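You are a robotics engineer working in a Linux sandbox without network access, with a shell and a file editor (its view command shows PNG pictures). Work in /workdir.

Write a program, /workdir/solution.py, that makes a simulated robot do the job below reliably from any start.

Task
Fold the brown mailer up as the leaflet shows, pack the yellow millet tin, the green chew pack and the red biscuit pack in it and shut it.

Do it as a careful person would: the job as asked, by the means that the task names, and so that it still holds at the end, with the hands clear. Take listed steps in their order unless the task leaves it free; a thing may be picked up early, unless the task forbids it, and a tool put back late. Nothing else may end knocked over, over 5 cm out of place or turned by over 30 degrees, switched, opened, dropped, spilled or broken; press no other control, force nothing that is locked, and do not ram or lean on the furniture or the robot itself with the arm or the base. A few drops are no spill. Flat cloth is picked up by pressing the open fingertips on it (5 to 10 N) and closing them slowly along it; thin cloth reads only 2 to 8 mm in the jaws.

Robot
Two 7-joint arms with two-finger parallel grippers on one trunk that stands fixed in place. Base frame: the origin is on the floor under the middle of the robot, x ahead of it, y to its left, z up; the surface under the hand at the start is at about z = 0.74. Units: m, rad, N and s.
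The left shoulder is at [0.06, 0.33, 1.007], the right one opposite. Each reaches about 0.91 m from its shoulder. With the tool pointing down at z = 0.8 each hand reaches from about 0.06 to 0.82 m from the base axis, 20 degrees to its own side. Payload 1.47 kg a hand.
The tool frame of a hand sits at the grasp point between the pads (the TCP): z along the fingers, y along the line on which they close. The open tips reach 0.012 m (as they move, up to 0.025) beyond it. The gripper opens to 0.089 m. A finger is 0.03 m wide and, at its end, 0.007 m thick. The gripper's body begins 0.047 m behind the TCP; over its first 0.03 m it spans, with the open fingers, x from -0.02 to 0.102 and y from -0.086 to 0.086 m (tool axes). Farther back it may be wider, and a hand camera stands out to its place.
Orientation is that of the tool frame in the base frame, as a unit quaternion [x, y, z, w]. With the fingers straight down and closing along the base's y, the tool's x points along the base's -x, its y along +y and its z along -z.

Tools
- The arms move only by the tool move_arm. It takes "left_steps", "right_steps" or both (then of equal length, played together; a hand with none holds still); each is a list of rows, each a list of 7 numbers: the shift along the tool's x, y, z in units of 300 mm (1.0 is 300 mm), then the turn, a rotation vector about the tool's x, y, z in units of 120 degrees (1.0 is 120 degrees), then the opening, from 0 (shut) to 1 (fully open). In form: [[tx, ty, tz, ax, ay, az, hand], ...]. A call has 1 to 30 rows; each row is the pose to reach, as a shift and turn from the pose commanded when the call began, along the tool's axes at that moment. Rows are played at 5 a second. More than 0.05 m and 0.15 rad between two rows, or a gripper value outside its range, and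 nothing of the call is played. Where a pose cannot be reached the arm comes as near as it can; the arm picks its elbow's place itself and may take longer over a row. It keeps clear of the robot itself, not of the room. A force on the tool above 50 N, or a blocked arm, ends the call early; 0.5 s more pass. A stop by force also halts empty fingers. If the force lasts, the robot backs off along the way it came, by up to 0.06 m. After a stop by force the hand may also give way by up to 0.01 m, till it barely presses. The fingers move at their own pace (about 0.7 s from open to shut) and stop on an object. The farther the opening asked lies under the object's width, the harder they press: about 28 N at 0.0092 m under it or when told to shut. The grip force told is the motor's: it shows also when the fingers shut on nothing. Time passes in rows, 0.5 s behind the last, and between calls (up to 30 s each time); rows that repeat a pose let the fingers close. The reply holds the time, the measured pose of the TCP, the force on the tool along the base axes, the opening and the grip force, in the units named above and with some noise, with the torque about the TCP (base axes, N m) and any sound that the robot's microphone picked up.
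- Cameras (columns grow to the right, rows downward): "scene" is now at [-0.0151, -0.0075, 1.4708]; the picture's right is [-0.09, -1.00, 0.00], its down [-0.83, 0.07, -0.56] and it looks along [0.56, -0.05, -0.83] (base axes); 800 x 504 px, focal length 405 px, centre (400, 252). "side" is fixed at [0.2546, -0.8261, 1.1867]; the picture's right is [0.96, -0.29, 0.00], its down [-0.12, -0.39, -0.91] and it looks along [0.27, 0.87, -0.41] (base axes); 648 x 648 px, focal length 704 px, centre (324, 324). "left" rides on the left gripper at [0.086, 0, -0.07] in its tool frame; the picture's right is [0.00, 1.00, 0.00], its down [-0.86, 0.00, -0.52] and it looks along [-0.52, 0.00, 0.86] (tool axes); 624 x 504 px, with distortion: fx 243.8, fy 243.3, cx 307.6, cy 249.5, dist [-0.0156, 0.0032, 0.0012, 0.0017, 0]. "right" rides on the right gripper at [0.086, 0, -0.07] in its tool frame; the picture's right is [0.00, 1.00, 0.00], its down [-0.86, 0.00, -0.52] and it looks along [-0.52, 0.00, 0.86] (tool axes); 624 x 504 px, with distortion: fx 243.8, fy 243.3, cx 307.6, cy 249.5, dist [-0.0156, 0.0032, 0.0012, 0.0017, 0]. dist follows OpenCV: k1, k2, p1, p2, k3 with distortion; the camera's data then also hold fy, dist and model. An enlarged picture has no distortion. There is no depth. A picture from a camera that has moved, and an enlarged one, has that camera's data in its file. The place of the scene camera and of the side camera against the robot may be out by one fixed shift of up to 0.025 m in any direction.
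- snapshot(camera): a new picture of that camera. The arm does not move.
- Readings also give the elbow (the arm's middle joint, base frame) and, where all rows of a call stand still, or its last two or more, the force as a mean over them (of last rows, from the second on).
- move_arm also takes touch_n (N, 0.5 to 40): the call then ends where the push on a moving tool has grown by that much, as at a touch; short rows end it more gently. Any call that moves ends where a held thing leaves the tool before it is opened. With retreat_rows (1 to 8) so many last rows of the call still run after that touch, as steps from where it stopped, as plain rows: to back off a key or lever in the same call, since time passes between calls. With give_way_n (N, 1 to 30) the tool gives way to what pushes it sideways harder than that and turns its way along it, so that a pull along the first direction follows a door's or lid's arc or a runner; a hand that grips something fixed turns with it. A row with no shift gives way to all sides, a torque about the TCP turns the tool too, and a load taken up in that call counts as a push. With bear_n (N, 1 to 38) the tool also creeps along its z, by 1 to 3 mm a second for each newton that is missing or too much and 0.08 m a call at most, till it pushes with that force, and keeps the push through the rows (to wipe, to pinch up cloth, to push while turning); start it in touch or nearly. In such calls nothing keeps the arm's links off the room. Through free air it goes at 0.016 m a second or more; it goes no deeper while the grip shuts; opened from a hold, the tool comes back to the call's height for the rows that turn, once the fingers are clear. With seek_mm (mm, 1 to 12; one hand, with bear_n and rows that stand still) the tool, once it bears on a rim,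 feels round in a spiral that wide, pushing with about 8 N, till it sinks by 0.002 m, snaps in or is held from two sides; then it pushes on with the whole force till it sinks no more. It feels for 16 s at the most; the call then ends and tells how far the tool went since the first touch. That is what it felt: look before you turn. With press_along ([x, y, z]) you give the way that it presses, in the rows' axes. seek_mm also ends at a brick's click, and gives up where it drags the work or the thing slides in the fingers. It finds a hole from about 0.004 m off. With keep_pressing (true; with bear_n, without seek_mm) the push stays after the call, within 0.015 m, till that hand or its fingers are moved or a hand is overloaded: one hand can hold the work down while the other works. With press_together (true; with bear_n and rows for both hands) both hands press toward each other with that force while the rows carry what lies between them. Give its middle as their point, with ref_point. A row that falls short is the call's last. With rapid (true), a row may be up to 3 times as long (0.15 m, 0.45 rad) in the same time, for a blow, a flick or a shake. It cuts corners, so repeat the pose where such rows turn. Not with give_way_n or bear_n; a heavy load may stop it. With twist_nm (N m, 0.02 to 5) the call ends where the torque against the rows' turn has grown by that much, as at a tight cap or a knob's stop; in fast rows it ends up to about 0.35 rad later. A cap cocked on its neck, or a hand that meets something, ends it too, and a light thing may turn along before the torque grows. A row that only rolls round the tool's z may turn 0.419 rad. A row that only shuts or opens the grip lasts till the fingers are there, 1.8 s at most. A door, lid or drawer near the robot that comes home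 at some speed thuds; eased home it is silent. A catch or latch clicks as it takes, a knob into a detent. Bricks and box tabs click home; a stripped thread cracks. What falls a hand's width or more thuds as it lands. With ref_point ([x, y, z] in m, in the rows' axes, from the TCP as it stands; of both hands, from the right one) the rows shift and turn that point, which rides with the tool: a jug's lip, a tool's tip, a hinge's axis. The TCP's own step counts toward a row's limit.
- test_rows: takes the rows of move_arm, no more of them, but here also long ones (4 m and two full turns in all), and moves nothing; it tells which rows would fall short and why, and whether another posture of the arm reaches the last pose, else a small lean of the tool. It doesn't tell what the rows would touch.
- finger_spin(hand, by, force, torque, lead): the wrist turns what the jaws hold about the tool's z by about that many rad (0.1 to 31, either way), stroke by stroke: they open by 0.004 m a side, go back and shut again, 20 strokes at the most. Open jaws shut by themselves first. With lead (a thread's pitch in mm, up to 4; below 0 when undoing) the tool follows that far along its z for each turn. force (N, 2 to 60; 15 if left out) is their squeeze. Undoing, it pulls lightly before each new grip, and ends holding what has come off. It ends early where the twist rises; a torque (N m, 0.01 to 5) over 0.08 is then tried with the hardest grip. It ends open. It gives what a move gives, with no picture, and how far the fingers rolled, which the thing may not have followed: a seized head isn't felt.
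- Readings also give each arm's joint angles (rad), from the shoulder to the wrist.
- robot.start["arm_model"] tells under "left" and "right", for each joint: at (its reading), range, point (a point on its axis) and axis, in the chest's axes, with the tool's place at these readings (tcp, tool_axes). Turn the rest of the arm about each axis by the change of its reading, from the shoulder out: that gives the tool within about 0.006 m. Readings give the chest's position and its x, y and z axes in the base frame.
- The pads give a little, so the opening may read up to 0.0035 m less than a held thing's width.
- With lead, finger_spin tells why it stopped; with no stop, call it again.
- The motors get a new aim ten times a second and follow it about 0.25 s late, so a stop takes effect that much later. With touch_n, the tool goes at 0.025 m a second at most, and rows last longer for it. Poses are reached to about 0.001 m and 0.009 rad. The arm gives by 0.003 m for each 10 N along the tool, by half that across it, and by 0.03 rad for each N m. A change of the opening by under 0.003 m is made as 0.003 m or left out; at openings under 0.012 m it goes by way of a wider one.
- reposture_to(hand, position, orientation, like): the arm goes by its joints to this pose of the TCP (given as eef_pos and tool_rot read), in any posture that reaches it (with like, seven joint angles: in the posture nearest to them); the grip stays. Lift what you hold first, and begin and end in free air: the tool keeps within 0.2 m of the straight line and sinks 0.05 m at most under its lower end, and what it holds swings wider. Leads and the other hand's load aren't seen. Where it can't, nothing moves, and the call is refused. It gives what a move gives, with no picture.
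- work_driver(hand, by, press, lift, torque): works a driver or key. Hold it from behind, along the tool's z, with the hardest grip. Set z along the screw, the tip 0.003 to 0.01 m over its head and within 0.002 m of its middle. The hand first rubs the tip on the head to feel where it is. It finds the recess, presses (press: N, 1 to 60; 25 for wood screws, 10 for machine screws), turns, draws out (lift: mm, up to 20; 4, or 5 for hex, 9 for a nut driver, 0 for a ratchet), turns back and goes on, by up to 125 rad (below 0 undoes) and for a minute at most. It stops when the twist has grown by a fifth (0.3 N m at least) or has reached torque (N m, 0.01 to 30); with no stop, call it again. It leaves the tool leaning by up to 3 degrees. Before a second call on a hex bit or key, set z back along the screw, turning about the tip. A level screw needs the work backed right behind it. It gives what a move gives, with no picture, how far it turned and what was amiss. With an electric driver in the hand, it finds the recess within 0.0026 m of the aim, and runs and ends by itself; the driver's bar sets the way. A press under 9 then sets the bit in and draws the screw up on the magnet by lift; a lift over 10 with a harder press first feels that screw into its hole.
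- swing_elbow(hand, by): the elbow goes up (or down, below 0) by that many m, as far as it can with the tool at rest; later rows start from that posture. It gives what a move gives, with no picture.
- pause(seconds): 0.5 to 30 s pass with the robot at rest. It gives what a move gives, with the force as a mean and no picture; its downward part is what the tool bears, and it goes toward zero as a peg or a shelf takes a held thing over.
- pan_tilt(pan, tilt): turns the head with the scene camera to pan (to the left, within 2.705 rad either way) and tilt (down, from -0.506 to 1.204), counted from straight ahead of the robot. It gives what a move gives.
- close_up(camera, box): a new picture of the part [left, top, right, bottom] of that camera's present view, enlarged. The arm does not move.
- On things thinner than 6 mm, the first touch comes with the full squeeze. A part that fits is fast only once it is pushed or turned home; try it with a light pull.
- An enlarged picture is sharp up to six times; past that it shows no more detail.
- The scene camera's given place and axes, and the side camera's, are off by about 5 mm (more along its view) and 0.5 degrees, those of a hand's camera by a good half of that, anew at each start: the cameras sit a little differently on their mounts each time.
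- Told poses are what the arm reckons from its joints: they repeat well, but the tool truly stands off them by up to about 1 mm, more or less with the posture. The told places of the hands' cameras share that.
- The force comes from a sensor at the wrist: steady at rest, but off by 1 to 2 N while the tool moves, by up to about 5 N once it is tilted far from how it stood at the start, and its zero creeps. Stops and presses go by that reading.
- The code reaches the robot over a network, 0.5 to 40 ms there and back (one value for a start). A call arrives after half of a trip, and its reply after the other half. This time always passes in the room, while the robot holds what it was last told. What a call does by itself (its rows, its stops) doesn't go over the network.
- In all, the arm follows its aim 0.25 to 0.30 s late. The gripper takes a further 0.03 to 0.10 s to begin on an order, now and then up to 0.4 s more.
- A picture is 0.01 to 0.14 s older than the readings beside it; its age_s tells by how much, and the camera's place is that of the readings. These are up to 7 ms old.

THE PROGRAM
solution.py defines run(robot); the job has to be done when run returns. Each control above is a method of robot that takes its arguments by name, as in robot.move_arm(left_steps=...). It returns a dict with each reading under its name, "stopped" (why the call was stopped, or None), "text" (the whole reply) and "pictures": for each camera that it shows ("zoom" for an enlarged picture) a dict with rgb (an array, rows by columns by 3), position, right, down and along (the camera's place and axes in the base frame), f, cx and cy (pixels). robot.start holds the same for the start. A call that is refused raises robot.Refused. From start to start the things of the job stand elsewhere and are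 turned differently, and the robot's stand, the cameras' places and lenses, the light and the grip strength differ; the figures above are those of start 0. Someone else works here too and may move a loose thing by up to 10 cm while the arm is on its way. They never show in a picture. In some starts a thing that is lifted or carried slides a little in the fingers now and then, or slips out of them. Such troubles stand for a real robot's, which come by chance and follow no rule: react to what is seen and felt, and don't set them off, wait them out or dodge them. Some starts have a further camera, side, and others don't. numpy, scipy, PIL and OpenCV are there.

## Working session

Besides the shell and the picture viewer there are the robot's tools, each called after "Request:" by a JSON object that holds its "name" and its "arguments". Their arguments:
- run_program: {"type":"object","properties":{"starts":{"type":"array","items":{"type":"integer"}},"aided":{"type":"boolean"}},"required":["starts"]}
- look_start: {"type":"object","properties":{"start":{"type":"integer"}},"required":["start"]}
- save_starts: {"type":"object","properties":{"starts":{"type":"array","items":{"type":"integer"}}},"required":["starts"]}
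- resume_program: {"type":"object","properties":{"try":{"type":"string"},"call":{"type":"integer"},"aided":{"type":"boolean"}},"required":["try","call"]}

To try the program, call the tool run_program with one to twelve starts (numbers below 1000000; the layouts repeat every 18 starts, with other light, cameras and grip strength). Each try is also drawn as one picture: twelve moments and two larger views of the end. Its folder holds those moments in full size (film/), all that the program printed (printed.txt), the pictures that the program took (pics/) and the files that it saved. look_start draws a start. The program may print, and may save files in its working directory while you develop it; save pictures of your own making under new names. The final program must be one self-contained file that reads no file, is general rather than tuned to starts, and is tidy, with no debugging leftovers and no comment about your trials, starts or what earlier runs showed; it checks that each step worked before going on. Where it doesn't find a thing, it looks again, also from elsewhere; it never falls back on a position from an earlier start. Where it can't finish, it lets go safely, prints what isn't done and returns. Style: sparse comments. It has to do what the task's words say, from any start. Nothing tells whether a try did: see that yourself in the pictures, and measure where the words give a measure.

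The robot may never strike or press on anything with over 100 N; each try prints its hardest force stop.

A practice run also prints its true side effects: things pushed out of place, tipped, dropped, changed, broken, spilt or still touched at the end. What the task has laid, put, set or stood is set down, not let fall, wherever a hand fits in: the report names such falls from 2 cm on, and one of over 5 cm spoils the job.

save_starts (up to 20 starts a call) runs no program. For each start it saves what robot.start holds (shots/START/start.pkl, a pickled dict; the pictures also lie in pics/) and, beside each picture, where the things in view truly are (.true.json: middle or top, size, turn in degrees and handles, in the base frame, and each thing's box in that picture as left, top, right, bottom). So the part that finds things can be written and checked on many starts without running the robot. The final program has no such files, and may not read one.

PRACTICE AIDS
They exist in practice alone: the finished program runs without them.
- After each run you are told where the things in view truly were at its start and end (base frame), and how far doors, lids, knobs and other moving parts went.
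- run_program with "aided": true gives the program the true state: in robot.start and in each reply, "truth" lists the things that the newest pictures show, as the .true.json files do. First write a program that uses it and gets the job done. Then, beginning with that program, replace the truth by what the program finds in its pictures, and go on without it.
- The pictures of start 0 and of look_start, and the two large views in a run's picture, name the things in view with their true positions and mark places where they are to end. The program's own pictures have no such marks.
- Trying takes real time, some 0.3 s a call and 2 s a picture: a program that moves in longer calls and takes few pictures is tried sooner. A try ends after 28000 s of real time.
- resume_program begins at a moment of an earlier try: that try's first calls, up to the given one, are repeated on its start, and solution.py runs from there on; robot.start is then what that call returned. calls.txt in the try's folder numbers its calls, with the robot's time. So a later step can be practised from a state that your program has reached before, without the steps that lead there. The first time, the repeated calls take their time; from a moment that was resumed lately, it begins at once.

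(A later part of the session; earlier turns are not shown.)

Request:
{"name": "run_program", "arguments": {"starts": [200,201,202,203,204,205,206,207,208,209,210,211], "aided": true}}

```text
start 200: the program ran to its end; ended at 818 s after 433 calls; force stops 0; side effects: none; picture: runs/058_start200/film.png
truly, at the start (base frame, m): brown mailer middle [0.56, -0.095, 0.741], turned -96.0 degrees; yellow millet tin middle [0.591, 0.289, 0.748], turned 29.0 degrees; brown mailer inside top [0.564, -0.095, 0.743], turned -96.0 degrees; green chew pack middle [0.502, -0.398, 0.748], turned -148.0 degrees; red biscuit pack middle [0.663, -0.316, 0.748], turned -102.0 degrees; brown mailer left inner wall middle [0.582, 0.107, 0.741], turned to 0.0 degrees (shut 90.0, open 0.0); brown mailer left wall top middle [0.578, 0.072, 0.741], turned to 0.0 degrees (shut 90.0, open 0.0); brown mailer left outer wall middle [0.574, 0.036, 0.741], turned to -0.0 degrees (shut 90.0, open 0.0); brown mailer left front ear middle [0.485, 0.034, 0.741], turned to -0.0 degrees (shut 90.0, open 0.0); brown mailer right inner wall middle [0.538, -0.297, 0.741], turned to 0.0 degrees (shut 90.0, open 0.0); brown mailer right wall top middle [0.542, -0.262, 0.741], turned to 0.0 degrees (shut 90.0, open 0.0); brown mailer left back ear middle [0.66, 0.015, 0.741], turned to 0.0 degrees (shut 90.0, open 0.0); brown mailer right outer wall middle [0.546, -0.226, 0.741], turned to -0.0 degrees (shut 90.0, open 0.0); brown mailer right front ear middle [0.459, -0.205, 0.741], turned to -0.0 degrees (shut 90.0, open 0.0); brown mailer right back ear middle [0.635, -0.224, 0.741], turned to 0.0 degrees (shut 90.0, open 0.0); brown mailer left lid wing middle [0.748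, -0.003, 0.741], turned to 0.0 degrees (shut 90.0, open 0.0)
truly, at the end (base frame, m): brown mailer middle [0.512, -0.001, 0.741], turned -92.0 degrees; yellow millet tin middle [0.517, -0.003, 0.751], turned -161.0 degrees; brown mailer inside top [0.516, -0.002, 0.743], turned -92.0 degrees; green chew pack middle [0.511, -0.06, 0.751], turned -7.0 degrees; red biscuit pack middle [0.522, 0.057, 0.751], turned -5.0 degrees; brown mailer right wall top middle [0.508, -0.097, 0.807], turned to 91.0 degrees (shut 90.0, open 0.0); brown mailer left wall top middle [0.517, 0.094, 0.808], turned to 90.0 degrees (shut 90.0, open 0.0); brown mailer right front ear middle [0.477, -0.095, 0.773], turned to 89.5 degrees (shut 90.0, open 0.0); brown mailer left front ear middle [0.485, 0.095, 0.773], turned to 89.5 degrees (shut 90.0, open 0.0); brown mailer right outer wall middle [0.508, -0.1, 0.775], turned to 89.6 degrees (shut 90.0, open 0.0); brown mailer right lid wing middle [0.509, -0.088, 0.782], turned to 90.1 degrees (shut 90.0, open 0.0); brown mailer left outer wall middle [0.517, 0.097, 0.775], turned to 89.6 degrees (shut 90.0, open 0.0); brown mailer right inner wall middle [0.509, -0.093, 0.775], turned to 88.4 degrees (shut 90.0, open 0.0); brown mailer left lid wing middle [0.517, 0.085, 0.782], turned to 90.0 degrees (shut 90.0, open 0.0); brown mailer left inner wall middle [0.516, 0.09, 0.775], turned to 89.4 degrees (shut 90.0, open 0.0); brown mailer right back ear middle [0.539, -0.098, 0.773], turned to 89.5 degrees (shut 90.0, open 0.0)
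truly, parts that move: brown mailer left inner wall turns from 90 (shut) to 0 (open) degrees: 0 at the start, 0 to 109.1 on the way, 89.4 at the end; brown mailer left wall top turns from 90 (shut) to 0 (open) degrees: 0 at the start, -0.5 to 98.3 on the way, 90 at the end; brown mailer left outer wall turns from 90 (shut) to 0 (open) degrees: -0 at the start, -0.5 to 90.4 on the way, 89.6 at the end; brown mailer left front ear turns from 90 (shut) to 0 (open) degrees: -0 at the start, -14.6 to 167.8 on the way, 89.5 at the end; brown mailer right inner wall turns from 90 (shut) to 0 (open) degrees: 0 at the start, -0.1 to 107.1 on the way, 88.4 at the end; brown mailer right wall top turns from 90 (shut) to 0 (open) degrees: 0 at the start, 0 to 99.4 on the way, 91 at the end; brown mailer left back ear turns from 90 (shut) to 0 (open) degrees: 0 at the start, -12.2 to 159.7 on the way, 89.5 at the end; brown mailer right outer wall turns from 90 (shut) to 0 (open) degrees: -0 at the start, -0 to 90.4 on the way, 89.6 at the end
0@20 1@61 2@110 3@151 4@182 5@204 6@227 7@264 #273 look v34 0.89 at 504,-1,-88 err[ 1.1 -0.3]/2.5  | 
#297 look v35 0.95 at 506,3,-93 err[-2.8  0.9]/-2.7  | 
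8@297 #310 look v39 0.96 at 505,3,-94 err[-2.4 -0.5]/-3.6  | 
#319 look v41 0.95 at 506,3,-93 err[-2.6  0.7]/-2.6  | 
9@320 #335 look v46 0.97 at 504,3,-94 err[-2.3 -1.2]/-3.4  | 
#344 look v48 0.95 at 507,4,-93 err[-2.5  1.2]/-2.9  | 
10@345 #356 look v52 0.94 at 505,5,-92 err[-2.9 -0.8]/-2.2  | 
#365 look v54 0.95 at 507,4,-93 err[-2.5  1.2]/-2.9  | 
11@366 #371 look v57 0.95 at 507,4,-93 err[-2.5  1.2]/-2.7  | 
12@371 #377 look v58 0.94 at 506,2,-95 err[-2.5 -1.2]/-2.2  | 
13@389 #393 look v60 0.96 at 509,1,-95 err[-1.9 -0.4]/-1.8  | 
14@414 The mailer is folded, packed and shut.
END 433  [array([58.7,  1.2, 11. ]), array([-58.7,   7.2,  11. ]), array([ 1.5,  4.7, 11. ])]

start 201: the program ran to its end; ended at 871 s after 481 calls; force stops 0; side effects: none; picture: runs/058_start201/film.png
truly, at the start (base frame, m): brown mailer middle [0.443, 0.041, 0.741], turned -84.0 degrees; yellow millet tin middle [0.595, 0.308, 0.748], turned -132.0 degrees; brown mailer inside top [0.447, 0.041, 0.743], turned -84.0 degrees; green chew pack middle [0.476, -0.309, 0.748], turned 0.0 degrees; red biscuit pack middle [0.684, -0.163, 0.748], turned -49.0 degrees; brown mailer right inner wall middle [0.465, -0.162, 0.741], turned to 0.0 degrees (shut 90.0, open 0.0); brown mailer right wall top middle [0.461, -0.126, 0.741], turned to 0.0 degrees (shut 90.0, open 0.0); brown mailer right outer wall middle [0.457, -0.09, 0.741], turned to -0.0 degrees (shut 90.0, open 0.0); brown mailer left back ear middle [0.517, 0.17, 0.741], turned to 0.0 degrees (shut 90.0, open 0.0); brown mailer left lid wing middle [0.607, 0.171, 0.741], turned to 0.0 degrees (shut 90.0, open 0.0); brown mailer right back ear middle [0.544, -0.069, 0.741], turned to 0.0 degrees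 (shut 90.0, open 0.0); brown mailer left wall top middle [0.425, 0.207, 0.741], turned to 0.0 degrees (shut 90.0, open 0.0); brown mailer left inner wall middle [0.421, 0.243, 0.741], turned to 0.0 degrees (shut 90.0, open 0.0); brown mailer left outer wall middle [0.429, 0.171, 0.741], turned to -0.0 degrees (shut 90.0, open 0.0); brown mailer right front ear middle [0.368, -0.088, 0.741], turned to -0.0 degrees (shut 90.0, open 0.0); brown mailer right lid wing middle [0.632, -0.051, 0.741], turned to 0.0 degrees (shut 90.0, open 0.0)
truly, at the end (base frame, m): brown mailer middle [0.512, -0.001, 0.741], turned -93.0 degrees; yellow millet tin middle [0.514, -0.001, 0.751], turned 29.0 degrees; brown mailer inside top [0.516, -0.001, 0.743], turned -93.0 degrees; green chew pack middle [0.506, -0.059, 0.751], turned 174.0 degrees; red biscuit pack middle [0.517, 0.057, 0.751], turned 173.0 degrees; brown mailer right wall top middle [0.507, -0.096, 0.808], turned to 90.2 degrees (shut 90.0, open 0.0); brown mailer left wall top middle [0.517, 0.094, 0.807], turned to 90.5 degrees (shut 90.0, open 0.0); brown mailer right front ear middle [0.475, -0.094, 0.773], turned to 89.5 degrees (shut 90.0, open 0.0); brown mailer left front ear middle [0.485, 0.096, 0.773], turned to 89.5 degrees (shut 90.0, open 0.0); brown mailer right outer wall middle [0.507, -0.099, 0.775], turned to 89.6 degrees (shut 90.0, open 0.0); brown mailer right lid wing middle [0.508, -0.088, 0.782], turned to 90.4 degrees (shut 90.0, open 0.0); brown mailer left outer wall middle [0.517, 0.098, 0.775], turned to 89.6 degrees (shut 90.0, open 0.0); brown mailer right inner wall middle [0.507, -0.092, 0.775], turned to 89.2 degrees (shut 90.0, open 0.0); brown mailer left lid wing middle [0.517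, 0.086, 0.782], turned to 89.7 degrees (shut 90.0, open 0.0); brown mailer left inner wall middle [0.517, 0.09, 0.775], turned to 88.9 degrees (shut 90.0, open 0.0); brown mailer right back ear middle [0.538, -0.097, 0.773], turned to 89.5 degrees (shut 90.0, open 0.0)
truly, parts that move: brown mailer right inner wall turns from 90 (shut) to 0 (open) degrees: 0 at the start, -0.1 to 108 on the way, 89.2 at the end; brown mailer right wall top turns from 90 (shut) to 0 (open) degrees: 0 at the start, 0 to 99.3 on the way, 90.2 at the end; brown mailer right outer wall turns from 90 (shut) to 0 (open) degrees: -0 at the start, -0 to 90.4 on the way, 89.6 at the end; brown mailer left back ear turns from 90 (shut) to 0 (open) degrees: 0 at the start, -14.1 to 160 on the way, 89.5 at the end; brown mailer left lid wing turns from 90 (shut) to 0 (open) degrees: 0 at the start, -0.1 to 171.6 on the way, 89.7 at the end; brown mailer right back ear turns from 90 (shut) to 0 (open) degrees: 0 at the start, -14.1 to 161.1 on the way, 89.5 at the end; brown mailer left wall top turns from 90 (shut) to 0 (open) degrees: 0 at the start, -0.5 to 96.7 on the way, 90.5 at the end; brown mailer left inner wall turns from 90 (shut) to 0 (open) degrees: 0 at the start, 0 to 105.9 on the way, 88.9 at the end
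0@20 1@80 2@123 3@157 4@186 5@208 6@231 7@268 #277 look v38 0.89 at 503,0,-87 err[1.4 0.3]/2.6  | 
#303 look v39 0.96 at 504,5,-93 err[-2.8  1.3]/-3.2  | 
8@303 #316 look v43 0.96 at 503,5,-93 err[-2.9  0.2]/-3.4  | 
#325 look v45 0.96 at 504,5,-92 err[-2.8  1.3]/-3.1  | 
9@326 #327 find v47 red biscuit pack [ 645.8 -336.5   38.1] err[-24.2   5.5]
packing the red biscuit pack: stopped in row 11 (right hand): the held thing left the tool; the commanded pose is now the measured one
#348 look v50 0.95 at 505,5,-93 err[-2.8  1.8]/-3.3  | 
9@350 packing the red biscuit pack: stopped in row 10 (right hand): the held thing left the tool; the commanded pose is now the measured one
#366 look v55 0.96 at 505,4,-92 err[-2.6  2.5]/-3.1  | 
9@368 #381 look v61 0.96 at 504,5,-93 err[-2.8  0.7]/-3.3  | 
#390 look v63 0.96 at 505,5,-93 err[-2.6  1.8]/-3.2  | 
10@391 #392 find v65 yellow millet tin [610.6 420.    0. ] err[21.6  0. ]
#404 look v68 0.95 at 503,6,-92 err[-3.4  0. ]/-2.6  | 
#413 look v70 0.96 at 504,6,-93 err[-2.8  1.3]/-3.2  | 
11@414 #419 look v73 0.95 at 505,5,-93 err[-2.6  1.8]/-3.2  | 
12@419 #425 look v74 0.93 at 505,3,-95 err[-3.  -0.9]/-2.4  | 
13@437 14@462 The mailer is folded, packed and shut.
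END 481  [array([58.2, -3. , 11. ]), array([-58.2,   2. ,  11. ]), array([-0.1,  2. , 11. ])]

start 202: the program ran to its end; ended at 806 s after 445 calls; force stops 0; side effects: none; picture: runs/058_start202/film.png
truly, at the start (base frame, m): brown mailer middle [0.493, 0.005, 0.741], turned -80.0 degrees; yellow millet tin middle [0.658, 0.289, 0.748], turned -5.0 degrees; brown mailer inside top [0.497, 0.005, 0.743], turned -80.0 degrees; green chew pack middle [0.63, -0.179, 0.748], turned 116.0 degrees; red biscuit pack middle [0.618, -0.366, 0.748], turned -173.0 degrees; brown mailer left wall top middle [0.464, 0.17, 0.741], turned to 0.0 degrees (shut 90.0, open 0.0); brown mailer left inner wall middle [0.458, 0.205, 0.741], turned to 0.0 degrees (shut 90.0, open 0.0); brown mailer left outer wall middle [0.471, 0.134, 0.741], turned to -0.0 degrees (shut 90.0, open 0.0); brown mailer left front ear middle [0.386, 0.108, 0.741], turned to -0.0 degrees (shut 90.0, open 0.0); brown mailer right front ear middle [0.427, -0.129, 0.741], turned to -0.0 degrees (shut 90.0, open 0.0); brown mailer right inner wall middle [0.528, -0.196, 0.741], turned to 0.0 degrees (shut 90.0, open 0.0); brown mailer right wall top middle [0.522, -0.161, 0.741], turned to 0.0 degrees (shut 90.0, open 0.0); brown mailer left back ear middle [0.559, 0.138, 0.741], turned to 0.0 degrees (shut 90.0, open 0.0); brown mailer right outer wall middle [0.516, -0.125, 0.741], turned to -0.0 degrees (shut 90.0, open 0.0); brown mailer front wall middle [0.405, -0.01, 0.741], turned to 0.0 degrees (shut 90.0, open 0.0); brown mailer back wall middle [0.582, 0.02, 0.741], turned to -0.0 degrees (shut 90.0, open 0.0)
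truly, at the end (base frame, m): brown mailer middle [0.512, -0.001, 0.741], turned -91.0 degrees; yellow millet tin middle [0.51, -0.003, 0.751], turned 166.0 degrees; brown mailer inside top [0.516, -0.002, 0.743], turned -91.0 degrees; green chew pack middle [0.511, -0.059, 0.751], turned 176.0 degrees; red biscuit pack middle [0.518, 0.058, 0.751], turned -2.0 degrees; brown mailer right wall top middle [0.51, -0.097, 0.808], turned to 90.4 degrees (shut 90.0, open 0.0); brown mailer left wall top middle [0.515, 0.094, 0.807], turned to 92.2 degrees (shut 90.0, open 0.0); brown mailer right front ear middle [0.478, -0.096, 0.773], turned to 89.5 degrees (shut 90.0, open 0.0); brown mailer left front ear middle [0.483, 0.094, 0.773], turned to 89.5 degrees (shut 90.0, open 0.0); brown mailer right outer wall middle [0.51, -0.1, 0.775], turned to 89.6 degrees (shut 90.0, open 0.0); brown mailer right lid wing middle [0.51, -0.088, 0.783], turned to 90.2 degrees (shut 90.0, open 0.0); brown mailer left lid wing middle [0.515, 0.086, 0.783], turned to 89.0 degrees (shut 90.0, open 0.0); brown mailer left outer wall middle [0.515, 0.097, 0.775], turned to 89.6 degrees (shut 90.0, open 0.0); brown mailer right inner wall middle [0.51, -0.093, 0.775], turned to 89.0 degrees (shut 90.0, open 0.0); brown mailer left inner wall middle [0.515, 0.09, 0.775], turned to 87.2 degrees (shut 90.0, open 0.0); brown mailer right back ear middle [0.541, -0.097, 0.773], turned to 89.5 degrees (shut 90.0, open 0.0)
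truly, parts that move: brown mailer left wall top turns from 90 (shut) to 0 (open) degrees: 0 at the start, -0.5 to 98 on the way, 92.2 at the end; brown mailer left inner wall turns from 90 (shut) to 0 (open) degrees: 0 at the start, 0 to 108.5 on the way, 87.2 at the end; brown mailer left outer wall turns from 90 (shut) to 0 (open) degrees: -0 at the start, -0 to 90.4 on the way, 89.6 at the end; brown mailer left front ear turns from 90 (shut) to 0 (open) degrees: -0 at the start, -16.9 to 168.6 on the way, 89.5 at the end; brown mailer right front ear turns from 90 (shut) to 0 (open) degrees: -0 at the start, -16.9 to 166.9 on the way, 89.5 at the end; brown mailer right inner wall turns from 90 (shut) to 0 (open) degrees: 0 at the start, -0.1 to 107 on the way, 89 at the end; brown mailer right wall top turns from 90 (shut) to 0 (open) degrees: 0 at the start, 0 to 99.4 on the way, 90.4 at the end; brown mailer left back ear turns from 90 (shut) to 0 (open) degrees: 0 at the start, -10.3 to 156.7 on the way, 89.5 at the end
0@20 1@69 2@119 3@160 4@189 5@211 6@234 7@269 #278 look v34 0.88 at 505,0,-86 err[-0.6  0.8]/2.1  | 
#304 look v35 0.91 at 507,4,-91 err[-3.5  2.8]/-2.3  | 
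8@304 #317 look v38 0.95 at 505,4,-92 err[-3.5  0.7]/-3.0  | 
#326 look v40 0.92 at 507,4,-91 err[-3.5  2.8]/-2.4  | 
9@327 #347 look v46 0.96 at 504,4,-91 err[-3.6  0.1]/-2.5  | 
#356 look v48 0.92 at 507,6,-91 err[-3.5  2.7]/-2.3  | 
10@357 #368 look v52 0.92 at 505,6,-90 err[-3.7  0.3]/-1.4  | 
#377 look v54 0.92 at 507,6,-91 err[-3.7  3.2]/-2.2  | 
11@378 #383 look v57 0.92 at 507,6,-91 err[-3.8  2.7]/-2.2  | 
12@383 #389 look v58 0.91 at 507,3,-92 err[-2.9  0.8]/-1.7  | 
#401 look v59 0.90 at 507,4,-92 err[-3.7  1.3]/-1.3  | Rwing=93
13@401 #405 look v60 0.95 at 508,3,-94 err[-4.2 -0.3]/-2.0  | 
#426 look v61 0.95 at 508,3,-91 err[-3.6 -0.1]/1.0  | flap=54 Lwing=90
14@426 The mailer is folded, packed and shut.
END 445  [array([57.7,  0.1, 11. ]), array([-59.5,   4.2,  11. ]), array([ 1.7, -2.3, 11. ])]

start 203: the program ran to its end; ended at 825 s after 447 calls; force stops 0; side effects: none; picture: runs/058_start203/film.png
truly, at the start (base frame, m): brown mailer middle [0.557, -0.012, 0.741], turned -50.0 degrees; yellow millet tin middle [0.484, 0.37, 0.748], turned 56.0 degrees; brown mailer inside top [0.56, -0.009, 0.743], turned -50.0 degrees; green chew pack middle [0.596, -0.335, 0.748], turned 160.0 degrees; red biscuit pack middle [0.744, -0.271, 0.748], turned 94.0 degrees; brown mailer right front ear middle [0.567, -0.161, 0.741], turned to -0.0 degrees (shut 90.0, open 0.0); brown mailer front wall middle [0.489, -0.07, 0.741], turned to 0.0 degrees (shut 90.0, open 0.0); brown mailer right wall top middle [0.665, -0.14, 0.741], turned to 0.0 degrees (shut 90.0, open 0.0); brown mailer right inner wall middle [0.688, -0.168, 0.741], turned to 0.0 degrees (shut 90.0, open 0.0); brown mailer left inner wall middle [0.426, 0.144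, 0.741], turned to 0.0 degrees (shut 90.0, open 0.0); brown mailer right outer wall middle [0.642, -0.112, 0.741], turned to -0.0 degrees (shut 90.0, open 0.0); brown mailer left wall top middle [0.449, 0.116, 0.741], turned to -0.0 degrees (shut 90.0, open 0.0); brown mailer left outer wall middle [0.472, 0.089, 0.741], turned to -0.0 degrees (shut 90.0, open 0.0); brown mailer left back ear middle [0.547, 0.137, 0.741], turned to 0.0 degrees (shut 90.0, open 0.0); brown mailer left front ear middle [0.412, 0.023, 0.741], turned to -0.0 degrees (shut 90.0, open 0.0); brown mailer left lid wing middle [0.621, 0.188, 0.741], turned to 0.0 degrees (shut 90.0, open 0.0)
truly, at the end (base frame, m): brown mailer middle [0.506, -0.001, 0.741], turned -92.0 degrees; yellow millet tin middle [0.492, 0.0, 0.751], turned 84.0 degrees; brown mailer inside top [0.51, -0.002, 0.743], turned -92.0 degrees; green chew pack middle [0.501, -0.063, 0.751], turned -2.0 degrees; red biscuit pack middle [0.507, 0.051, 0.751], turned 176.0 degrees; brown mailer right wall top middle [0.503, -0.097, 0.808], turned to 89.6 degrees (shut 90.0, open 0.0); brown mailer left wall top middle [0.51, 0.094, 0.808], turned to 89.9 degrees (shut 90.0, open 0.0); brown mailer right front ear middle [0.471, -0.095, 0.773], turned to 89.5 degrees (shut 90.0, open 0.0); brown mailer left front ear middle [0.478, 0.095, 0.773], turned to 89.5 degrees (shut 90.0, open 0.0); brown mailer right outer wall middle [0.503, -0.1, 0.775], turned to 89.6 degrees (shut 90.0, open 0.0); brown mailer right lid wing middle [0.504, -0.088, 0.782], turned to 90.5 degrees (shut 90.0, open 0.0); brown mailer left outer wall middle [0.51, 0.097, 0.775], turned to 89.6 degrees (shut 90.0, open 0.0); brown mailer left lid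 wing middle [0.51, 0.086, 0.782], turned to 89.6 degrees (shut 90.0, open 0.0); brown mailer right inner wall middle [0.503, -0.093, 0.775], turned to 89.8 degrees (shut 90.0, open 0.0); brown mailer left inner wall middle [0.509, 0.09, 0.775], turned to 89.4 degrees (shut 90.0, open 0.0); brown mailer right back ear middle [0.534, -0.098, 0.773], turned to 89.5 degrees (shut 90.0, open 0.0)
truly, parts that move: brown mailer right front ear turns from 90 (shut) to 0 (open) degrees: -0 at the start, -9.4 to 167.4 on the way, 89.5 at the end; brown mailer front wall turns from 90 (shut) to 0 (open) degrees: 0 at the start, 0 to 141.8 on the way, 89.2 at the end; brown mailer right wall top turns from 90 (shut) to 0 (open) degrees: 0 at the start, 0 to 99.4 on the way, 89.6 at the end; brown mailer right inner wall turns from 90 (shut) to 0 (open) degrees: 0 at the start, 0 to 109.8 on the way, 89.8 at the end; brown mailer left inner wall turns from 90 (shut) to 0 (open) degrees: 0 at the start, 0 to 109.2 on the way, 89.4 at the end; brown mailer right outer wall turns from 90 (shut) to 0 (open) degrees: -0 at the start, -0 to 90.4 on the way, 89.6 at the end; brown mailer left wall top turns from 90 (shut) to 0 (open) degrees: -0 at the start, -0.6 to 98.1 on the way, 89.9 at the end; brown mailer left outer wall turns from 90 (shut) to 0 (open) degrees: -0 at the start, -0.4 to 90.4 on the way, 89.6 at the end
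0@20 1@42 2@97 3@138 4@169 #191 look v21 0.98 at 501,1,-91 err[0.  0.2]/-0.6 RfE=81/87 | back=69 front=78 RbE=81 RfE=81
5@191 6@214 7@250 #259 look v28 0.90 at 501,-2,-86 err[ 1.8 -0.7]/2.2  | 
#283 look v29 0.93 at 503,3,-91 err[-3.6  1.3]/-2.6  | 
8@283 #294 look v32 0.96 at 501,3,-92 err[-3.5 -0.4]/-3.1  | 
#303 look v34 0.93 at 503,3,-91 err[-3.3  1.6]/-2.3  | 
9@304 #305 find v36 red biscuit pack [ 636.4 -446.9   92.4] err[-22.6  -6.9]
#319 look v39 0.97 at 501,3,-92 err[-3.4 -0.9]/-2.9  | 
#328 look v41 0.93 at 503,5,-91 err[-3.3  1.1]/-2.6  | 
10@329 packing the yellow millet tin: stopped in row 25 (left hand): the held thing left the tool; the commanded pose is now the measured one
#347 look v46 0.93 at 503,5,-91 err[-3.2  1.3]/-2.6  | 
10@349 #362 look v51 0.95 at 501,6,-91 err[-3.5 -1. ]/-2.0  | 
#371 look v53 0.93 at 503,5,-91 err[-3.3  1.1]/-2.8  | 
11@372 #374 inside v55 gre[60.  -4.1 89.1]e[-0.8  0.8] red[-69.1   0.1 264.6]e[-5.   0.2] yel[  2.3 -16.1  88.5]e[ 1.7 -0.5]
#385 look v57 0.93 at 503,5,-91 err[-3.3  1.3]/-2.6  | 
12@385 13@403 14@428 The mailer is folded, packed and shut.
END 447  [array([61.8, -3.1, 11. ]), array([-52.3,  -1.2,  11. ]), array([ -0.8, -14.4,  11. ])]

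start 204: the program ran to its end; ended at 794 s after 416 calls; force stops 0; side effects: none; picture: runs/058_start204/film.png
truly, at the start (base frame, m): brown mailer middle [0.512, -0.15, 0.741], turned -119.0 degrees; yellow millet tin middle [0.728, 0.05, 0.748], turned -129.0 degrees; brown mailer inside top [0.516, -0.152, 0.743], turned -119.0 degrees; green chew pack middle [0.38, -0.453, 0.748], turned 158.0 degrees; red biscuit pack middle [0.556, -0.489, 0.748], turned 130.0 degrees; brown mailer left front ear middle [0.493, -0.002, 0.741], turned to -0.0 degrees (shut 90.0, open 0.0); brown mailer left outer wall middle [0.575, -0.035, 0.741], turned to -0.0 degrees (shut 90.0, open 0.0); brown mailer left wall top middle [0.593, -0.003, 0.741], turned to -0.0 degrees (shut 90.0, open 0.0); brown mailer left inner wall middle [0.61, 0.029, 0.741], turned to -0.0 degrees (shut 90.0, open 0.0); brown mailer front wall middle [0.434, -0.107, 0.741], turned to 0.0 degrees (shut 90.0, open 0.0); brown mailer left back ear middle [0.647, -0.087, 0.742], turned to 0.0 degrees (shut 90.0, open 0.0); brown mailer right inner wall middle [0.415, -0.329, 0.741], turned to 0.0 degrees (shut 90.0, open 0.0); brown mailer back wall middle [0.591, -0.193, 0.742], turned to 0.0 degrees (shut 90.0, open 0.0); brown mailer right wall top middle [0.432, -0.297, 0.741], turned to -0.0 degrees (shut 90.0, open 0.0); brown mailer right back ear middle [0.532, -0.298, 0.742], turned to -0.0 degrees (shut 90.0, open 0.0); brown mailer right outer wall middle [0.449, -0.265, 0.741], turned to -0.0 degrees (shut 90.0, open 0.0)
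truly, at the end (base frame, m): brown mailer middle [0.511, 0.001, 0.741], turned -92.0 degrees; yellow millet tin middle [0.508, -0.001, 0.751], turned 48.0 degrees; brown mailer inside top [0.515, 0.001, 0.743], turned -92.0 degrees; green chew pack middle [0.506, -0.056, 0.751], turned -6.0 degrees; red biscuit pack middle [0.516, 0.059, 0.751], turned -5.0 degrees; brown mailer right wall top middle [0.508, -0.094, 0.807], turned to 90.8 degrees (shut 90.0, open 0.0); brown mailer left wall top middle [0.515, 0.096, 0.808], turned to 89.6 degrees (shut 90.0, open 0.0); brown mailer left front ear middle [0.483, 0.097, 0.773], turned to 89.5 degrees (shut 90.0, open 0.0); brown mailer right front ear middle [0.476, -0.093, 0.773], turned to 89.5 degrees (shut 90.0, open 0.0); brown mailer right outer wall middle [0.508, -0.098, 0.775], turned to 89.6 degrees (shut 90.0, open 0.0); brown mailer right lid wing middle [0.508, -0.086, 0.783], turned to 90.2 degrees (shut 90.0, open 0.0); brown mailer left lid wing middle [0.515, 0.088, 0.783], turned to 89.6 degrees (shut 90.0, open 0.0); brown mailer left outer wall middle [0.515, 0.099, 0.775], turned to 89.6 degrees (shut 90.0, open 0.0); brown mailer right inner wall middle [0.508, -0.091, 0.775], turned to 88.5 degrees (shut 90.0, open 0.0); brown mailer left inner wall middle [0.515, 0.092, 0.775], turned to 89.8 degrees (shut 90.0, open 0.0); brown mailer right back ear middle [0.539, -0.095, 0.773], turned to 89.5 degrees (shut 90.0, open 0.0)
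truly, parts that move: brown mailer left front ear turns from 90 (shut) to 0 (open) degrees: -0 at the start, -8.3 to 168.3 on the way, 89.5 at the end; brown mailer left outer wall turns from 90 (shut) to 0 (open) degrees: -0 at the start, -0.8 to 90.4 on the way, 89.6 at the end; brown mailer left wall top turns from 90 (shut) to 0 (open) degrees: -0 at the start, -0.5 to 96.5 on the way, 89.6 at the end; brown mailer left inner wall turns from 90 (shut) to 0 (open) degrees: -0 at the start, -0 to 109.7 on the way, 89.8 at the end; brown mailer front wall turns from 90 (shut) to 0 (open) degrees: 0 at the start, 0 to 141.3 on the way, 89.2 at the end; brown mailer left back ear turns from 90 (shut) to 0 (open) degrees: 0 at the start, -12.6 to 158 on the way, 89.5 at the end; brown mailer right inner wall turns from 90 (shut) to 0 (open) degrees: 0 at the start, -0.1 to 107.4 on the way, 88.5 at the end; brown mailer back wall turns from 90 (shut) to 0 (open) degrees: 0 at the start, 0 to 143 on the way, 91.1 at the end
0@20 1@44 2@94 3@134 4@162 5@184 6@207 7@244 #253 look v29 0.90 at 503,1,-86 err[ 1.5 -1.2]/2.7  | 
#278 look v30 0.93 at 505,5,-92 err[-3.1  1. ]/-2.5  | 
8@278 #279 find v31 green chew pack [ 358.3 -446.5  155.4] err[-21.7   6.5]
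#291 look v34 0.97 at 503,5,-93 err[-3.5 -0.7]/-3.3  | 
#300 look v36 0.93 at 505,5,-92 err[-3.1  1. ]/-2.7  | 
9@301 #302 find v38 red biscuit pack [ 532.2 -490.   127.1] err[-23.8  -1. ]
#316 look v41 0.96 at 502,5,-92 err[-3.1 -1.7]/-3.1  | 
#325 look v43 0.93 at 505,8,-92 err[-3.4  1. ]/-3.1  | 
10@326 #339 look v48 0.93 at 503,8,-92 err[-3.5 -0.7]/-2.4  | 
#348 look v50 0.93 at 505,8,-92 err[-3.2  1. ]/-2.7  | 
11@349 #354 look v53 0.93 at 505,8,-92 err[-3.2  0.8]/-2.8  | 
12@354 #360 look v54 0.94 at 504,5,-94 err[-2.8 -1.7]/-2.1  | 
13@372 #376 look v56 0.95 at 505,4,-95 err[-3.4 -0.8]/-1.7  | 
14@397 The mailer is folded, packed and shut.
END 416  [array([57.2, -3.3, 11. ]), array([-58.1,   2.6,  11. ]), array([ 2.1, -3.3, 11. ])]

start 205: the program ran to its end; ended at 858 s after 467 calls; force stops 0; side effects: none; picture: runs/058_start205/film.png
truly, at the start (base frame, m): brown mailer middle [0.515, -0.006, 0.741], turned -66.0 degrees; yellow millet tin middle [0.573, 0.291, 0.748], turned -142.0 degrees; brown mailer inside top [0.519, -0.004, 0.743], turned -66.0 degrees; green chew pack middle [0.472, -0.36, 0.748], turned 119.0 degrees; red biscuit pack middle [0.747, -0.187, 0.748], turned 3.0 degrees; brown mailer right front ear middle [0.484, -0.152, 0.741], turned to -0.0 degrees (shut 90.0, open 0.0); brown mailer left wall top middle [0.447, 0.147, 0.741], turned to 0.0 degrees (shut 90.0, open 0.0); brown mailer left inner wall middle [0.432, 0.18, 0.741], turned to 0.0 degrees (shut 90.0, open 0.0); brown mailer left outer wall middle [0.462, 0.114, 0.741], turned to -0.0 degrees (shut 90.0, open 0.0); brown mailer left front ear middle [0.386, 0.068, 0.741], turned to -0.0 degrees (shut 90.0, open 0.0); brown mailer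 front wall middle [0.434, -0.042, 0.741], turned to 0.0 degrees (shut 90.0, open 0.0); brown mailer left back ear middle [0.547, 0.14, 0.741], turned to 0.0 degrees (shut 90.0, open 0.0); brown mailer right outer wall middle [0.569, -0.126, 0.741], turned to -0.0 degrees (shut 90.0, open 0.0); brown mailer right wall top middle [0.584, -0.159, 0.741], turned to 0.0 degrees (shut 90.0, open 0.0); brown mailer right inner wall middle [0.598, -0.192, 0.741], turned to 0.0 degrees (shut 90.0, open 0.0); brown mailer left lid wing middle [0.632, 0.168, 0.741], turned to 0.0 degrees (shut 90.0, open 0.0)
truly, at the end (base frame, m): brown mailer middle [0.508, -0.002, 0.741], turned -91.0 degrees; yellow millet tin middle [0.51, -0.003, 0.751], turned 31.0 degrees; brown mailer inside top [0.512, -0.002, 0.743], turned -91.0 degrees; green chew pack middle [0.503, -0.065, 0.751], turned 176.0 degrees; red biscuit pack middle [0.509, 0.057, 0.751], turned 179.0 degrees; brown mailer right wall top middle [0.506, -0.097, 0.808], turned to 90.2 degrees (shut 90.0, open 0.0); brown mailer left wall top middle [0.509, 0.093, 0.808], turned to 89.2 degrees (shut 90.0, open 0.0); brown mailer right front ear middle [0.474, -0.097, 0.773], turned to 89.5 degrees (shut 90.0, open 0.0); brown mailer right outer wall middle [0.506, -0.101, 0.775], turned to 89.6 degrees (shut 90.0, open 0.0); brown mailer right lid wing middle [0.507, -0.089, 0.783], turned to 90.1 degrees (shut 90.0, open 0.0); brown mailer left front ear middle [0.477, 0.093, 0.773], turned to 89.5 degrees (shut 90.0, open 0.0); brown mailer left outer wall middle [0.509, 0.096, 0.775], turned to 89.6 degrees (shut 90.0, open 0.0); brown mailer left lid wing middle [0.509, 0.085, 0.783], turned to 90.1 degrees (shut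 90.0, open 0.0); brown mailer right inner wall middle [0.506, -0.094, 0.775], turned to 89.2 degrees (shut 90.0, open 0.0); brown mailer left inner wall middle [0.509, 0.089, 0.775], turned to 90.1 degrees (shut 90.0, open 0.0); brown mailer right back ear middle [0.537, -0.098, 0.773], turned to 89.5 degrees (shut 90.0, open 0.0)
truly, parts that move: brown mailer right front ear turns from 90 (shut) to 0 (open) degrees: -0 at the start, -15.9 to 169 on the way, 89.5 at the end; brown mailer left wall top turns from 90 (shut) to 0 (open) degrees: 0 at the start, -0.5 to 92.1 on the way, 89.2 at the end; brown mailer left inner wall turns from 90 (shut) to 0 (open) degrees: 0 at the start, 0 to 109.9 on the way, 90.1 at the end; brown mailer left outer wall turns from 90 (shut) to 0 (open) degrees: -0 at the start, -0 to 90.4 on the way, 89.6 at the end; brown mailer left front ear turns from 90 (shut) to 0 (open) degrees: -0 at the start, -15.9 to 166.8 on the way, 89.5 at the end; brown mailer front wall turns from 90 (shut) to 0 (open) degrees: 0 at the start, 0 to 144.2 on the way, 89.2 at the end; brown mailer left back ear turns from 90 (shut) to 0 (open) degrees: 0 at the start, -11.9 to 161.1 on the way, 89.5 at the end; brown mailer right outer wall turns from 90 (shut) to 0 (open) degrees: -0 at the start, -0 to 90.4 on the way, 89.6 at the end
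0@20 1@62 2@116 3@186 4@216 5@238 6@261 7@296 #305 look v34 0.89 at 504,-2,-86 err[2.2 0.5]/1.8  | 
#330 look v35 0.97 at 505,1,-90 err[-1.   1.6]/-2.4  | 
8@330 #345 look v39 0.97 at 504,1,-91 err[-1.   0.6]/-3.2  | 
#353 look v41 0.97 at 505,1,-90 err[-1.   1.6]/-2.5  | 
9@354 #369 look v46 0.96 at 503,1,-91 err[-1.2  0.1]/-2.9  | 
#378 look v48 0.97 at 505,2,-91 err[-1.1  1.3]/-2.7  | 
10@379 #390 look v52 0.93 at 503,3,-90 err[-1.6 -0.2]/-2.3  | 
#399 look v54 0.96 at 505,2,-91 err[-1.1  1.3]/-2.7  | 
11@400 #405 look v57 0.96 at 505,2,-91 err[-1.1  1. ]/-2.7  | 
12@405 #411 look v58 0.92 at 506,0,-92 err[-1.2  0.2]/-2.2  | 
13@423 14@448 The mailer is folded, packed and shut.
END 467  [array([63.1, -3.7, 11. ]), array([-59. ,   0.4,  11. ]), array([ 1. ,  2.3, 11. ])]

start 206: the program ran to its end; ended at 795 s after 430 calls; force stops 0; side effects: none; picture: runs/058_start206/film.png
truly, at the start (base frame, m): brown mailer middle [0.523, 0.06, 0.741], turned -113.0 degrees; yellow millet tin middle [0.472, 0.36, 0.748], turned -4.0 degrees; brown mailer inside top [0.527, 0.058, 0.743], turned -113.0 degrees; green chew pack middle [0.633, -0.251, 0.748], turned -168.0 degrees; red biscuit pack middle [0.712, -0.283, 0.748], turned -92.0 degrees; brown mailer left wall top middle [0.589, 0.214, 0.741], turned to 0.0 degrees (shut 90.0, open 0.0); brown mailer left outer wall middle [0.575, 0.181, 0.741], turned to -0.0 degrees (shut 90.0, open 0.0); brown mailer left inner wall middle [0.603, 0.247, 0.741], turned to 0.0 degrees (shut 90.0, open 0.0); brown mailer left front ear middle [0.489, 0.205, 0.741], turned to -0.0 degrees (shut 90.0, open 0.0); brown mailer left back ear middle [0.651, 0.135, 0.741], turned to 0.0 degrees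 (shut 90.0, open 0.0); brown mailer front wall middle [0.441, 0.095, 0.741], turned to 0.0 degrees (shut 90.0, open 0.0); brown mailer back wall middle [0.605, 0.024, 0.741], turned to -0.0 degrees (shut 90.0, open 0.0); brown mailer left lid wing middle [0.73, 0.092, 0.741], turned to 0.0 degrees (shut 90.0, open 0.0); brown mailer lid middle [0.686, -0.01, 0.741], turned to -0.0 degrees (shut 90.0, open 0.0); brown mailer right front ear middle [0.395, -0.016, 0.741], turned to -0.0 degrees (shut 90.0, open 0.0); brown mailer right outer wall middle [0.471, -0.061, 0.741], turned to -0.0 degrees (shut 90.0, open 0.0)
truly, at the end (base frame, m): brown mailer middle [0.511, -0.003, 0.741], turned -93.0 degrees; yellow millet tin middle [0.516, -0.005, 0.751], turned 163.0 degrees; brown mailer inside top [0.515, -0.003, 0.743], turned -93.0 degrees; green chew pack middle [0.507, -0.06, 0.751], turned -7.0 degrees; red biscuit pack middle [0.516, 0.057, 0.751], turned -4.0 degrees; brown mailer right wall top middle [0.507, -0.098, 0.807], turned to 90.5 degrees (shut 90.0, open 0.0); brown mailer left wall top middle [0.516, 0.092, 0.808], turned to 89.7 degrees (shut 90.0, open 0.0); brown mailer right front ear middle [0.475, -0.096, 0.773], turned to 89.5 degrees (shut 90.0, open 0.0); brown mailer right outer wall middle [0.507, -0.101, 0.775], turned to 89.6 degrees (shut 90.0, open 0.0); brown mailer left front ear middle [0.484, 0.094, 0.773], turned to 89.5 degrees (shut 90.0, open 0.0); brown mailer right lid wing middle [0.508, -0.089, 0.782], turned to 90.5 degrees (shut 90.0, open 0.0); brown mailer right inner wall middle [0.507, -0.094, 0.775], turned to 88.9 degrees (shut 90.0, open 0.0); brown mailer left outer wall middle [0.516, 0.096, 0.775],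 turned to 89.6 degrees (shut 90.0, open 0.0); brown mailer left lid wing middle [0.516, 0.084, 0.782], turned to 89.6 degrees (shut 90.0, open 0.0); brown mailer left inner wall middle [0.515, 0.089, 0.775], turned to 89.6 degrees (shut 90.0, open 0.0); brown mailer right back ear middle [0.538, -0.099, 0.773], turned to 89.5 degrees (shut 90.0, open 0.0)
truly, parts that move: brown mailer left wall top turns from 90 (shut) to 0 (open) degrees: 0 at the start, -0.6 to 96.9 on the way, 89.7 at the end; brown mailer left outer wall turns from 90 (shut) to 0 (open) degrees: -0 at the start, -0 to 90.4 on the way, 89.6 at the end; brown mailer left inner wall turns from 90 (shut) to 0 (open) degrees: 0 at the start, 0 to 109.7 on the way, 89.6 at the end; brown mailer left front ear turns from 90 (shut) to 0 (open) degrees: -0 at the start, -11 to 168.4 on the way, 89.5 at the end; brown mailer left back ear turns from 90 (shut) to 0 (open) degrees: 0 at the start, -12.3 to 159.6 on the way, 89.5 at the end; brown mailer front wall turns from 90 (shut) to 0 (open) degrees: 0 at the start, 0 to 142.5 on the way, 89.2 at the end; brown mailer back wall turns from 90 (shut) to 0 (open) degrees: -0 at the start, -0 to 142.8 on the way, 91.1 at the end; brown mailer left lid wing turns from 90 (shut) to 0 (open) degrees: 0 at the start, 0 to 171.4 on the way, 89.6 at the end
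0@20 1@64 2@111 3@146 4@174 5@196 6@219 7@255 #264 look v35 0.89 at 503,-2,-87 err[ 0.6 -0.6]/3.0  | 
#289 look v36 0.96 at 506,2,-92 err[-3.8  1.7]/-2.5  | 
8@289 #300 look v39 0.97 at 504,2,-93 err[-3.4  0. ]/-3.0  | 
#309 look v41 0.96 at 506,3,-93 err[-4.1  1.7]/-2.6  | 
9@310 #330 look v47 0.98 at 504,2,-93 err[-3.6  0. ]/-2.8  | 
#339 look v49 0.95 at 506,5,-93 err[-3.9  2.3]/-2.7  | 
10@340 #353 look v53 0.94 at 504,5,-92 err[-4.2  0.3]/-2.3  | 
#362 look v55 0.96 at 506,5,-93 err[-3.7  2. ]/-2.6  | 
11@363 #368 look v58 0.96 at 505,5,-93 err[-3.7  1.5]/-2.6  | 
12@368 #374 look v59 0.94 at 504,2,-95 err[-3.3 -0.7]/-1.9  | 
#386 look v60 0.94 at 507,1,-94 err[-3.5  1.7]/-0.7  | Rwing=93
13@386 #390 look v61 0.96 at 507,1,-95 err[-3.7  0. ]/-1.4  | 
#411 look v62 0.95 at 507,1,-93 err[-4.3  0.7]/1.2  | flap=54 Lwing=93
14@411 #413 look v63 0.95 at 507,1,-93 err[-3.5  0.6]/1.0  | 
#430 look v64 0.99 at 512,1,-92 err[-3.9  0.1]/1.0  | lid=93 flap=87
The mailer is folded, packed and shut.
END 430  [array([57.5, -1.7, 11. ]), array([-59.8,   1.9,  11. ]), array([ 2.1,  4.8, 11. ])]

start 207: the program ran to its end; ended at 860 s after 446 calls; force stops 0; side effects: none; picture: runs/058_start207/film.png
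truly, at the start (base frame, m): brown mailer middle [0.621, -0.06, 0.741], turned 107.0 degrees; yellow millet tin middle [0.528, 0.264, 0.748], turned -130.0 degrees; brown mailer inside top [0.617, -0.062, 0.743], turned 107.0 degrees; green chew pack middle [0.514, -0.427, 0.748], turned -33.0 degrees; red biscuit pack middle [0.63, -0.379, 0.748], turned 61.0 degrees; brown mailer right back ear middle [0.501, 0.028, 0.741], turned to 0.0 degrees (shut 90.0, open 0.0); brown mailer right inner wall middle [0.561, 0.134, 0.741], turned to 0.0 degrees (shut 90.0, open 0.0); brown mailer right wall top middle [0.571, 0.1, 0.741], turned to 0.0 degrees (shut 90.0, open 0.0); brown mailer right lid wing middle [0.418, -0.007, 0.741], turned to 0.0 degrees (shut 90.0, open 0.0); brown mailer tuck flap middle [0.371, -0.138, 0.741], turned to -0.0 degrees (shut 90.0, open 0.0); brown mailer right outer wall middle [0.582, 0.065, 0.741], turned to -0.0 degrees (shut 90.0, open 0.0); brown mailer left lid wing middle [0.485, -0.22, 0.741], turned to 0.0 degrees (shut 90.0, open 0.0); brown mailer lid middle [0.452, -0.113, 0.741], turned to -0.0 degrees (shut 90.0, open 0.0); brown mailer back wall middle [0.536, -0.087, 0.741], turned to -0.0 degrees (shut 90.0, open 0.0); brown mailer right front ear middle [0.67, 0.08, 0.741], turned to -0.0 degrees (shut 90.0, open 0.0); brown mailer left back ear middle [0.573, -0.201, 0.741], turned to 0.0 degrees (shut 90.0, open 0.0)
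truly, at the end (base frame, m): brown mailer middle [0.51, -0.002, 0.741], turned -92.0 degrees; yellow millet tin middle [0.514, -0.004, 0.751], turned 42.0 degrees; brown mailer inside top [0.514, -0.002, 0.743], turned -92.0 degrees; green chew pack middle [0.504, -0.06, 0.751], turned 176.0 degrees; red biscuit pack middle [0.512, 0.057, 0.751], turned 177.0 degrees; brown mailer right wall top middle [0.507, -0.097, 0.808], turned to 89.7 degrees (shut 90.0, open 0.0); brown mailer left wall top middle [0.513, 0.094, 0.808], turned to 89.7 degrees (shut 90.0, open 0.0); brown mailer right front ear middle [0.476, -0.096, 0.773], turned to 89.5 degrees (shut 90.0, open 0.0); brown mailer right outer wall middle [0.507, -0.1, 0.775], turned to 89.6 degrees (shut 90.0, open 0.0); brown mailer right lid wing middle [0.508, -0.088, 0.783], turned to 90.4 degrees (shut 90.0, open 0.0); brown mailer left front ear middle [0.481, 0.094, 0.773], turned to 89.5 degrees (shut 90.0, open 0.0); brown mailer left outer wall middle [0.513, 0.097, 0.775], turned to 89.6 degrees (shut 90.0, open 0.0); brown mailer left lid wing middle [0.513, 0.085, 0.783], turned to 89.9 degrees (shut 90.0, open 0.0); brown mailer right inner wall middle [0.508, -0.093, 0.775], turned to 89.7 degrees (shut 90.0, open 0.0); brown mailer left inner wall middle [0.512, 0.09, 0.775], turned to 89.6 degrees (shut 90.0, open 0.0); brown mailer right back ear middle [0.538, -0.098, 0.773], turned to 89.5 degrees (shut 90.0, open 0.0)
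truly, parts that move: brown mailer right back ear turns from 90 (shut) to 0 (open) degrees: 0 at the start, -13.5 to 160.3 on the way, 89.5 at the end; brown mailer right inner wall turns from 90 (shut) to 0 (open) degrees: 0 at the start, -0.1 to 106.1 on the way, 89.7 at the end; brown mailer right wall top turns from 90 (shut) to 0 (open) degrees: 0 at the start, 0 to 99.4 on the way, 89.7 at the end; brown mailer right lid wing turns from 90 (shut) to 0 (open) degrees: 0 at the start, -1.3 to 172 on the way, 90.4 at the end; brown mailer tuck flap turns from 90 (shut) to 0 (open) degrees: -0 at the start, -0 to 116.2 on the way, 90.6 at the end; brown mailer right outer wall turns from 90 (shut) to 0 (open) degrees: -0 at the start, -0 to 90.4 on the way, 89.6 at the end; brown mailer left lid wing turns from 90 (shut) to 0 (open) degrees: 0 at the start, -0.2 to 171.9 on the way, 89.9 at the end; brown mailer lid turns from 90 (shut) to 0 (open) degrees: -0 at the start, -4.7 to 89 on the way, 89 at the end
0@20 1@43 2@124 3@164 4@193 5@215 6@238 7@273 #282 look v32 0.89 at 505,-2,-87 err[2.3 0.9]/2.0  | 
#306 look v33 0.97 at 505,3,-91 err[-2.9  0.5]/-2.2  | 
8@306 #325 look v38 0.97 at 505,3,-92 err[-2.7  0.3]/-3.0  | 
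#334 look v40 0.97 at 505,3,-91 err[-2.9  0.5]/-2.2  | 
9@335 #348 look v44 0.96 at 504,3,-91 err[-2.6 -0.2]/-2.5  | 
#357 look v46 0.97 at 505,5,-91 err[-2.9  0.8]/-2.0  | 
10@358 #369 look v50 0.93 at 505,5,-91 err[-3.2  0.4]/-1.8  | 
#378 look v52 0.96 at 506,5,-91 err[-2.9  1.1]/-2.2  | 
11@379 #384 look v55 0.96 at 505,5,-91 err[-3.1  0.8]/-2.2  | 
12@384 13@402 14@427 The mailer is folded, packed and shut.
END 446  [array([58.5, -4.2, 11. ]), array([-58.7,   0.2,  11. ]), array([ 2.2,  4.1, 11. ])]

start 208: the program ran to its end; ended at 822 s after 430 calls; force stops 0; side effects: none; picture: runs/058_start208/film.png
truly, at the start (base frame, m): brown mailer middle [0.442, -0.078, 0.741], turned -70.0 degrees; yellow millet tin middle [0.678, 0.356, 0.748], turned 87.0 degrees; brown mailer inside top [0.446, -0.077, 0.743], turned -70.0 degrees; green chew pack middle [0.648, -0.248, 0.748], turned 0.0 degrees; red biscuit pack middle [0.603, -0.378, 0.748], turned 39.0 degrees; brown mailer left inner wall middle [0.372, 0.113, 0.741], turned to 0.0 degrees (shut 90.0, open 0.0); brown mailer left wall top middle [0.384, 0.079, 0.741], turned to 0.0 degrees (shut 90.0, open 0.0); brown mailer left outer wall middle [0.397, 0.045, 0.741], turned to -0.0 degrees (shut 90.0, open 0.0); brown mailer left back ear middle [0.484, 0.065, 0.741], turned to 0.0 degrees (shut 90.0, open 0.0); brown mailer left front ear middle [0.318, 0.004, 0.741], turned to -0.0 degrees (shut 90.0, open 0.0); brown mailer right front ear middle [0.401, -0.221, 0.741], turned to -0.0 degrees (shut 90.0, open 0.0); brown mailer right wall top middle [0.5, -0.236, 0.741], turned to 0.0 degrees (shut 90.0, open 0.0); brown mailer right inner wall middle [0.512,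 -0.27, 0.741], turned to 0.0 degrees (shut 90.0, open 0.0); brown mailer right outer wall middle [0.487, -0.202, 0.741], turned to -0.0 degrees (shut 90.0, open 0.0); brown mailer left lid wing middle [0.571, 0.087, 0.741], turned to 0.0 degrees (shut 90.0, open 0.0); brown mailer back wall middle [0.526, -0.047, 0.741], turned to -0.0 degrees (shut 90.0, open 0.0)
truly, at the end (base frame, m): brown mailer middle [0.511, 0.002, 0.741], turned -92.0 degrees; yellow millet tin middle [0.511, 0.003, 0.751], turned -102.0 degrees; brown mailer inside top [0.515, 0.002, 0.743], turned -92.0 degrees; green chew pack middle [0.504, -0.055, 0.751], turned 174.0 degrees; red biscuit pack middle [0.513, 0.054, 0.751], turned 176.0 degrees; brown mailer left wall top middle [0.515, 0.097, 0.808], turned to 89.2 degrees (shut 90.0, open 0.0); brown mailer right wall top middle [0.508, -0.093, 0.808], turned to 90.3 degrees (shut 90.0, open 0.0); brown mailer left front ear middle [0.483, 0.098, 0.773], turned to 89.5 degrees (shut 90.0, open 0.0); brown mailer right front ear middle [0.476, -0.092, 0.773], turned to 89.5 degrees (shut 90.0, open 0.0); brown mailer left lid wing middle [0.515, 0.089, 0.783], turned to 89.1 degrees (shut 90.0, open 0.0); brown mailer left outer wall middle [0.515, 0.1, 0.775], turned to 89.6 degrees (shut 90.0, open 0.0); brown mailer right outer wall middle [0.508, -0.097, 0.775], turned to 89.6 degrees (shut 90.0, open 0.0); brown mailer right lid wing middle [0.509, -0.085, 0.783], turned to 90.5 degrees (shut 90.0, open 0.0); brown mailer left inner wall middle [0.515, 0.093, 0.775], turned to 90.2 degrees (shut 90.0, open 0.0); brown mailer right inner wall middle [0.508, -0.089, 0.775], turned to 89.1 degrees (shut 90.0, open 0.0); brown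 mailer right back ear middle [0.539, -0.094, 0.773], turned to 89.5 degrees (shut 90.0, open 0.0)
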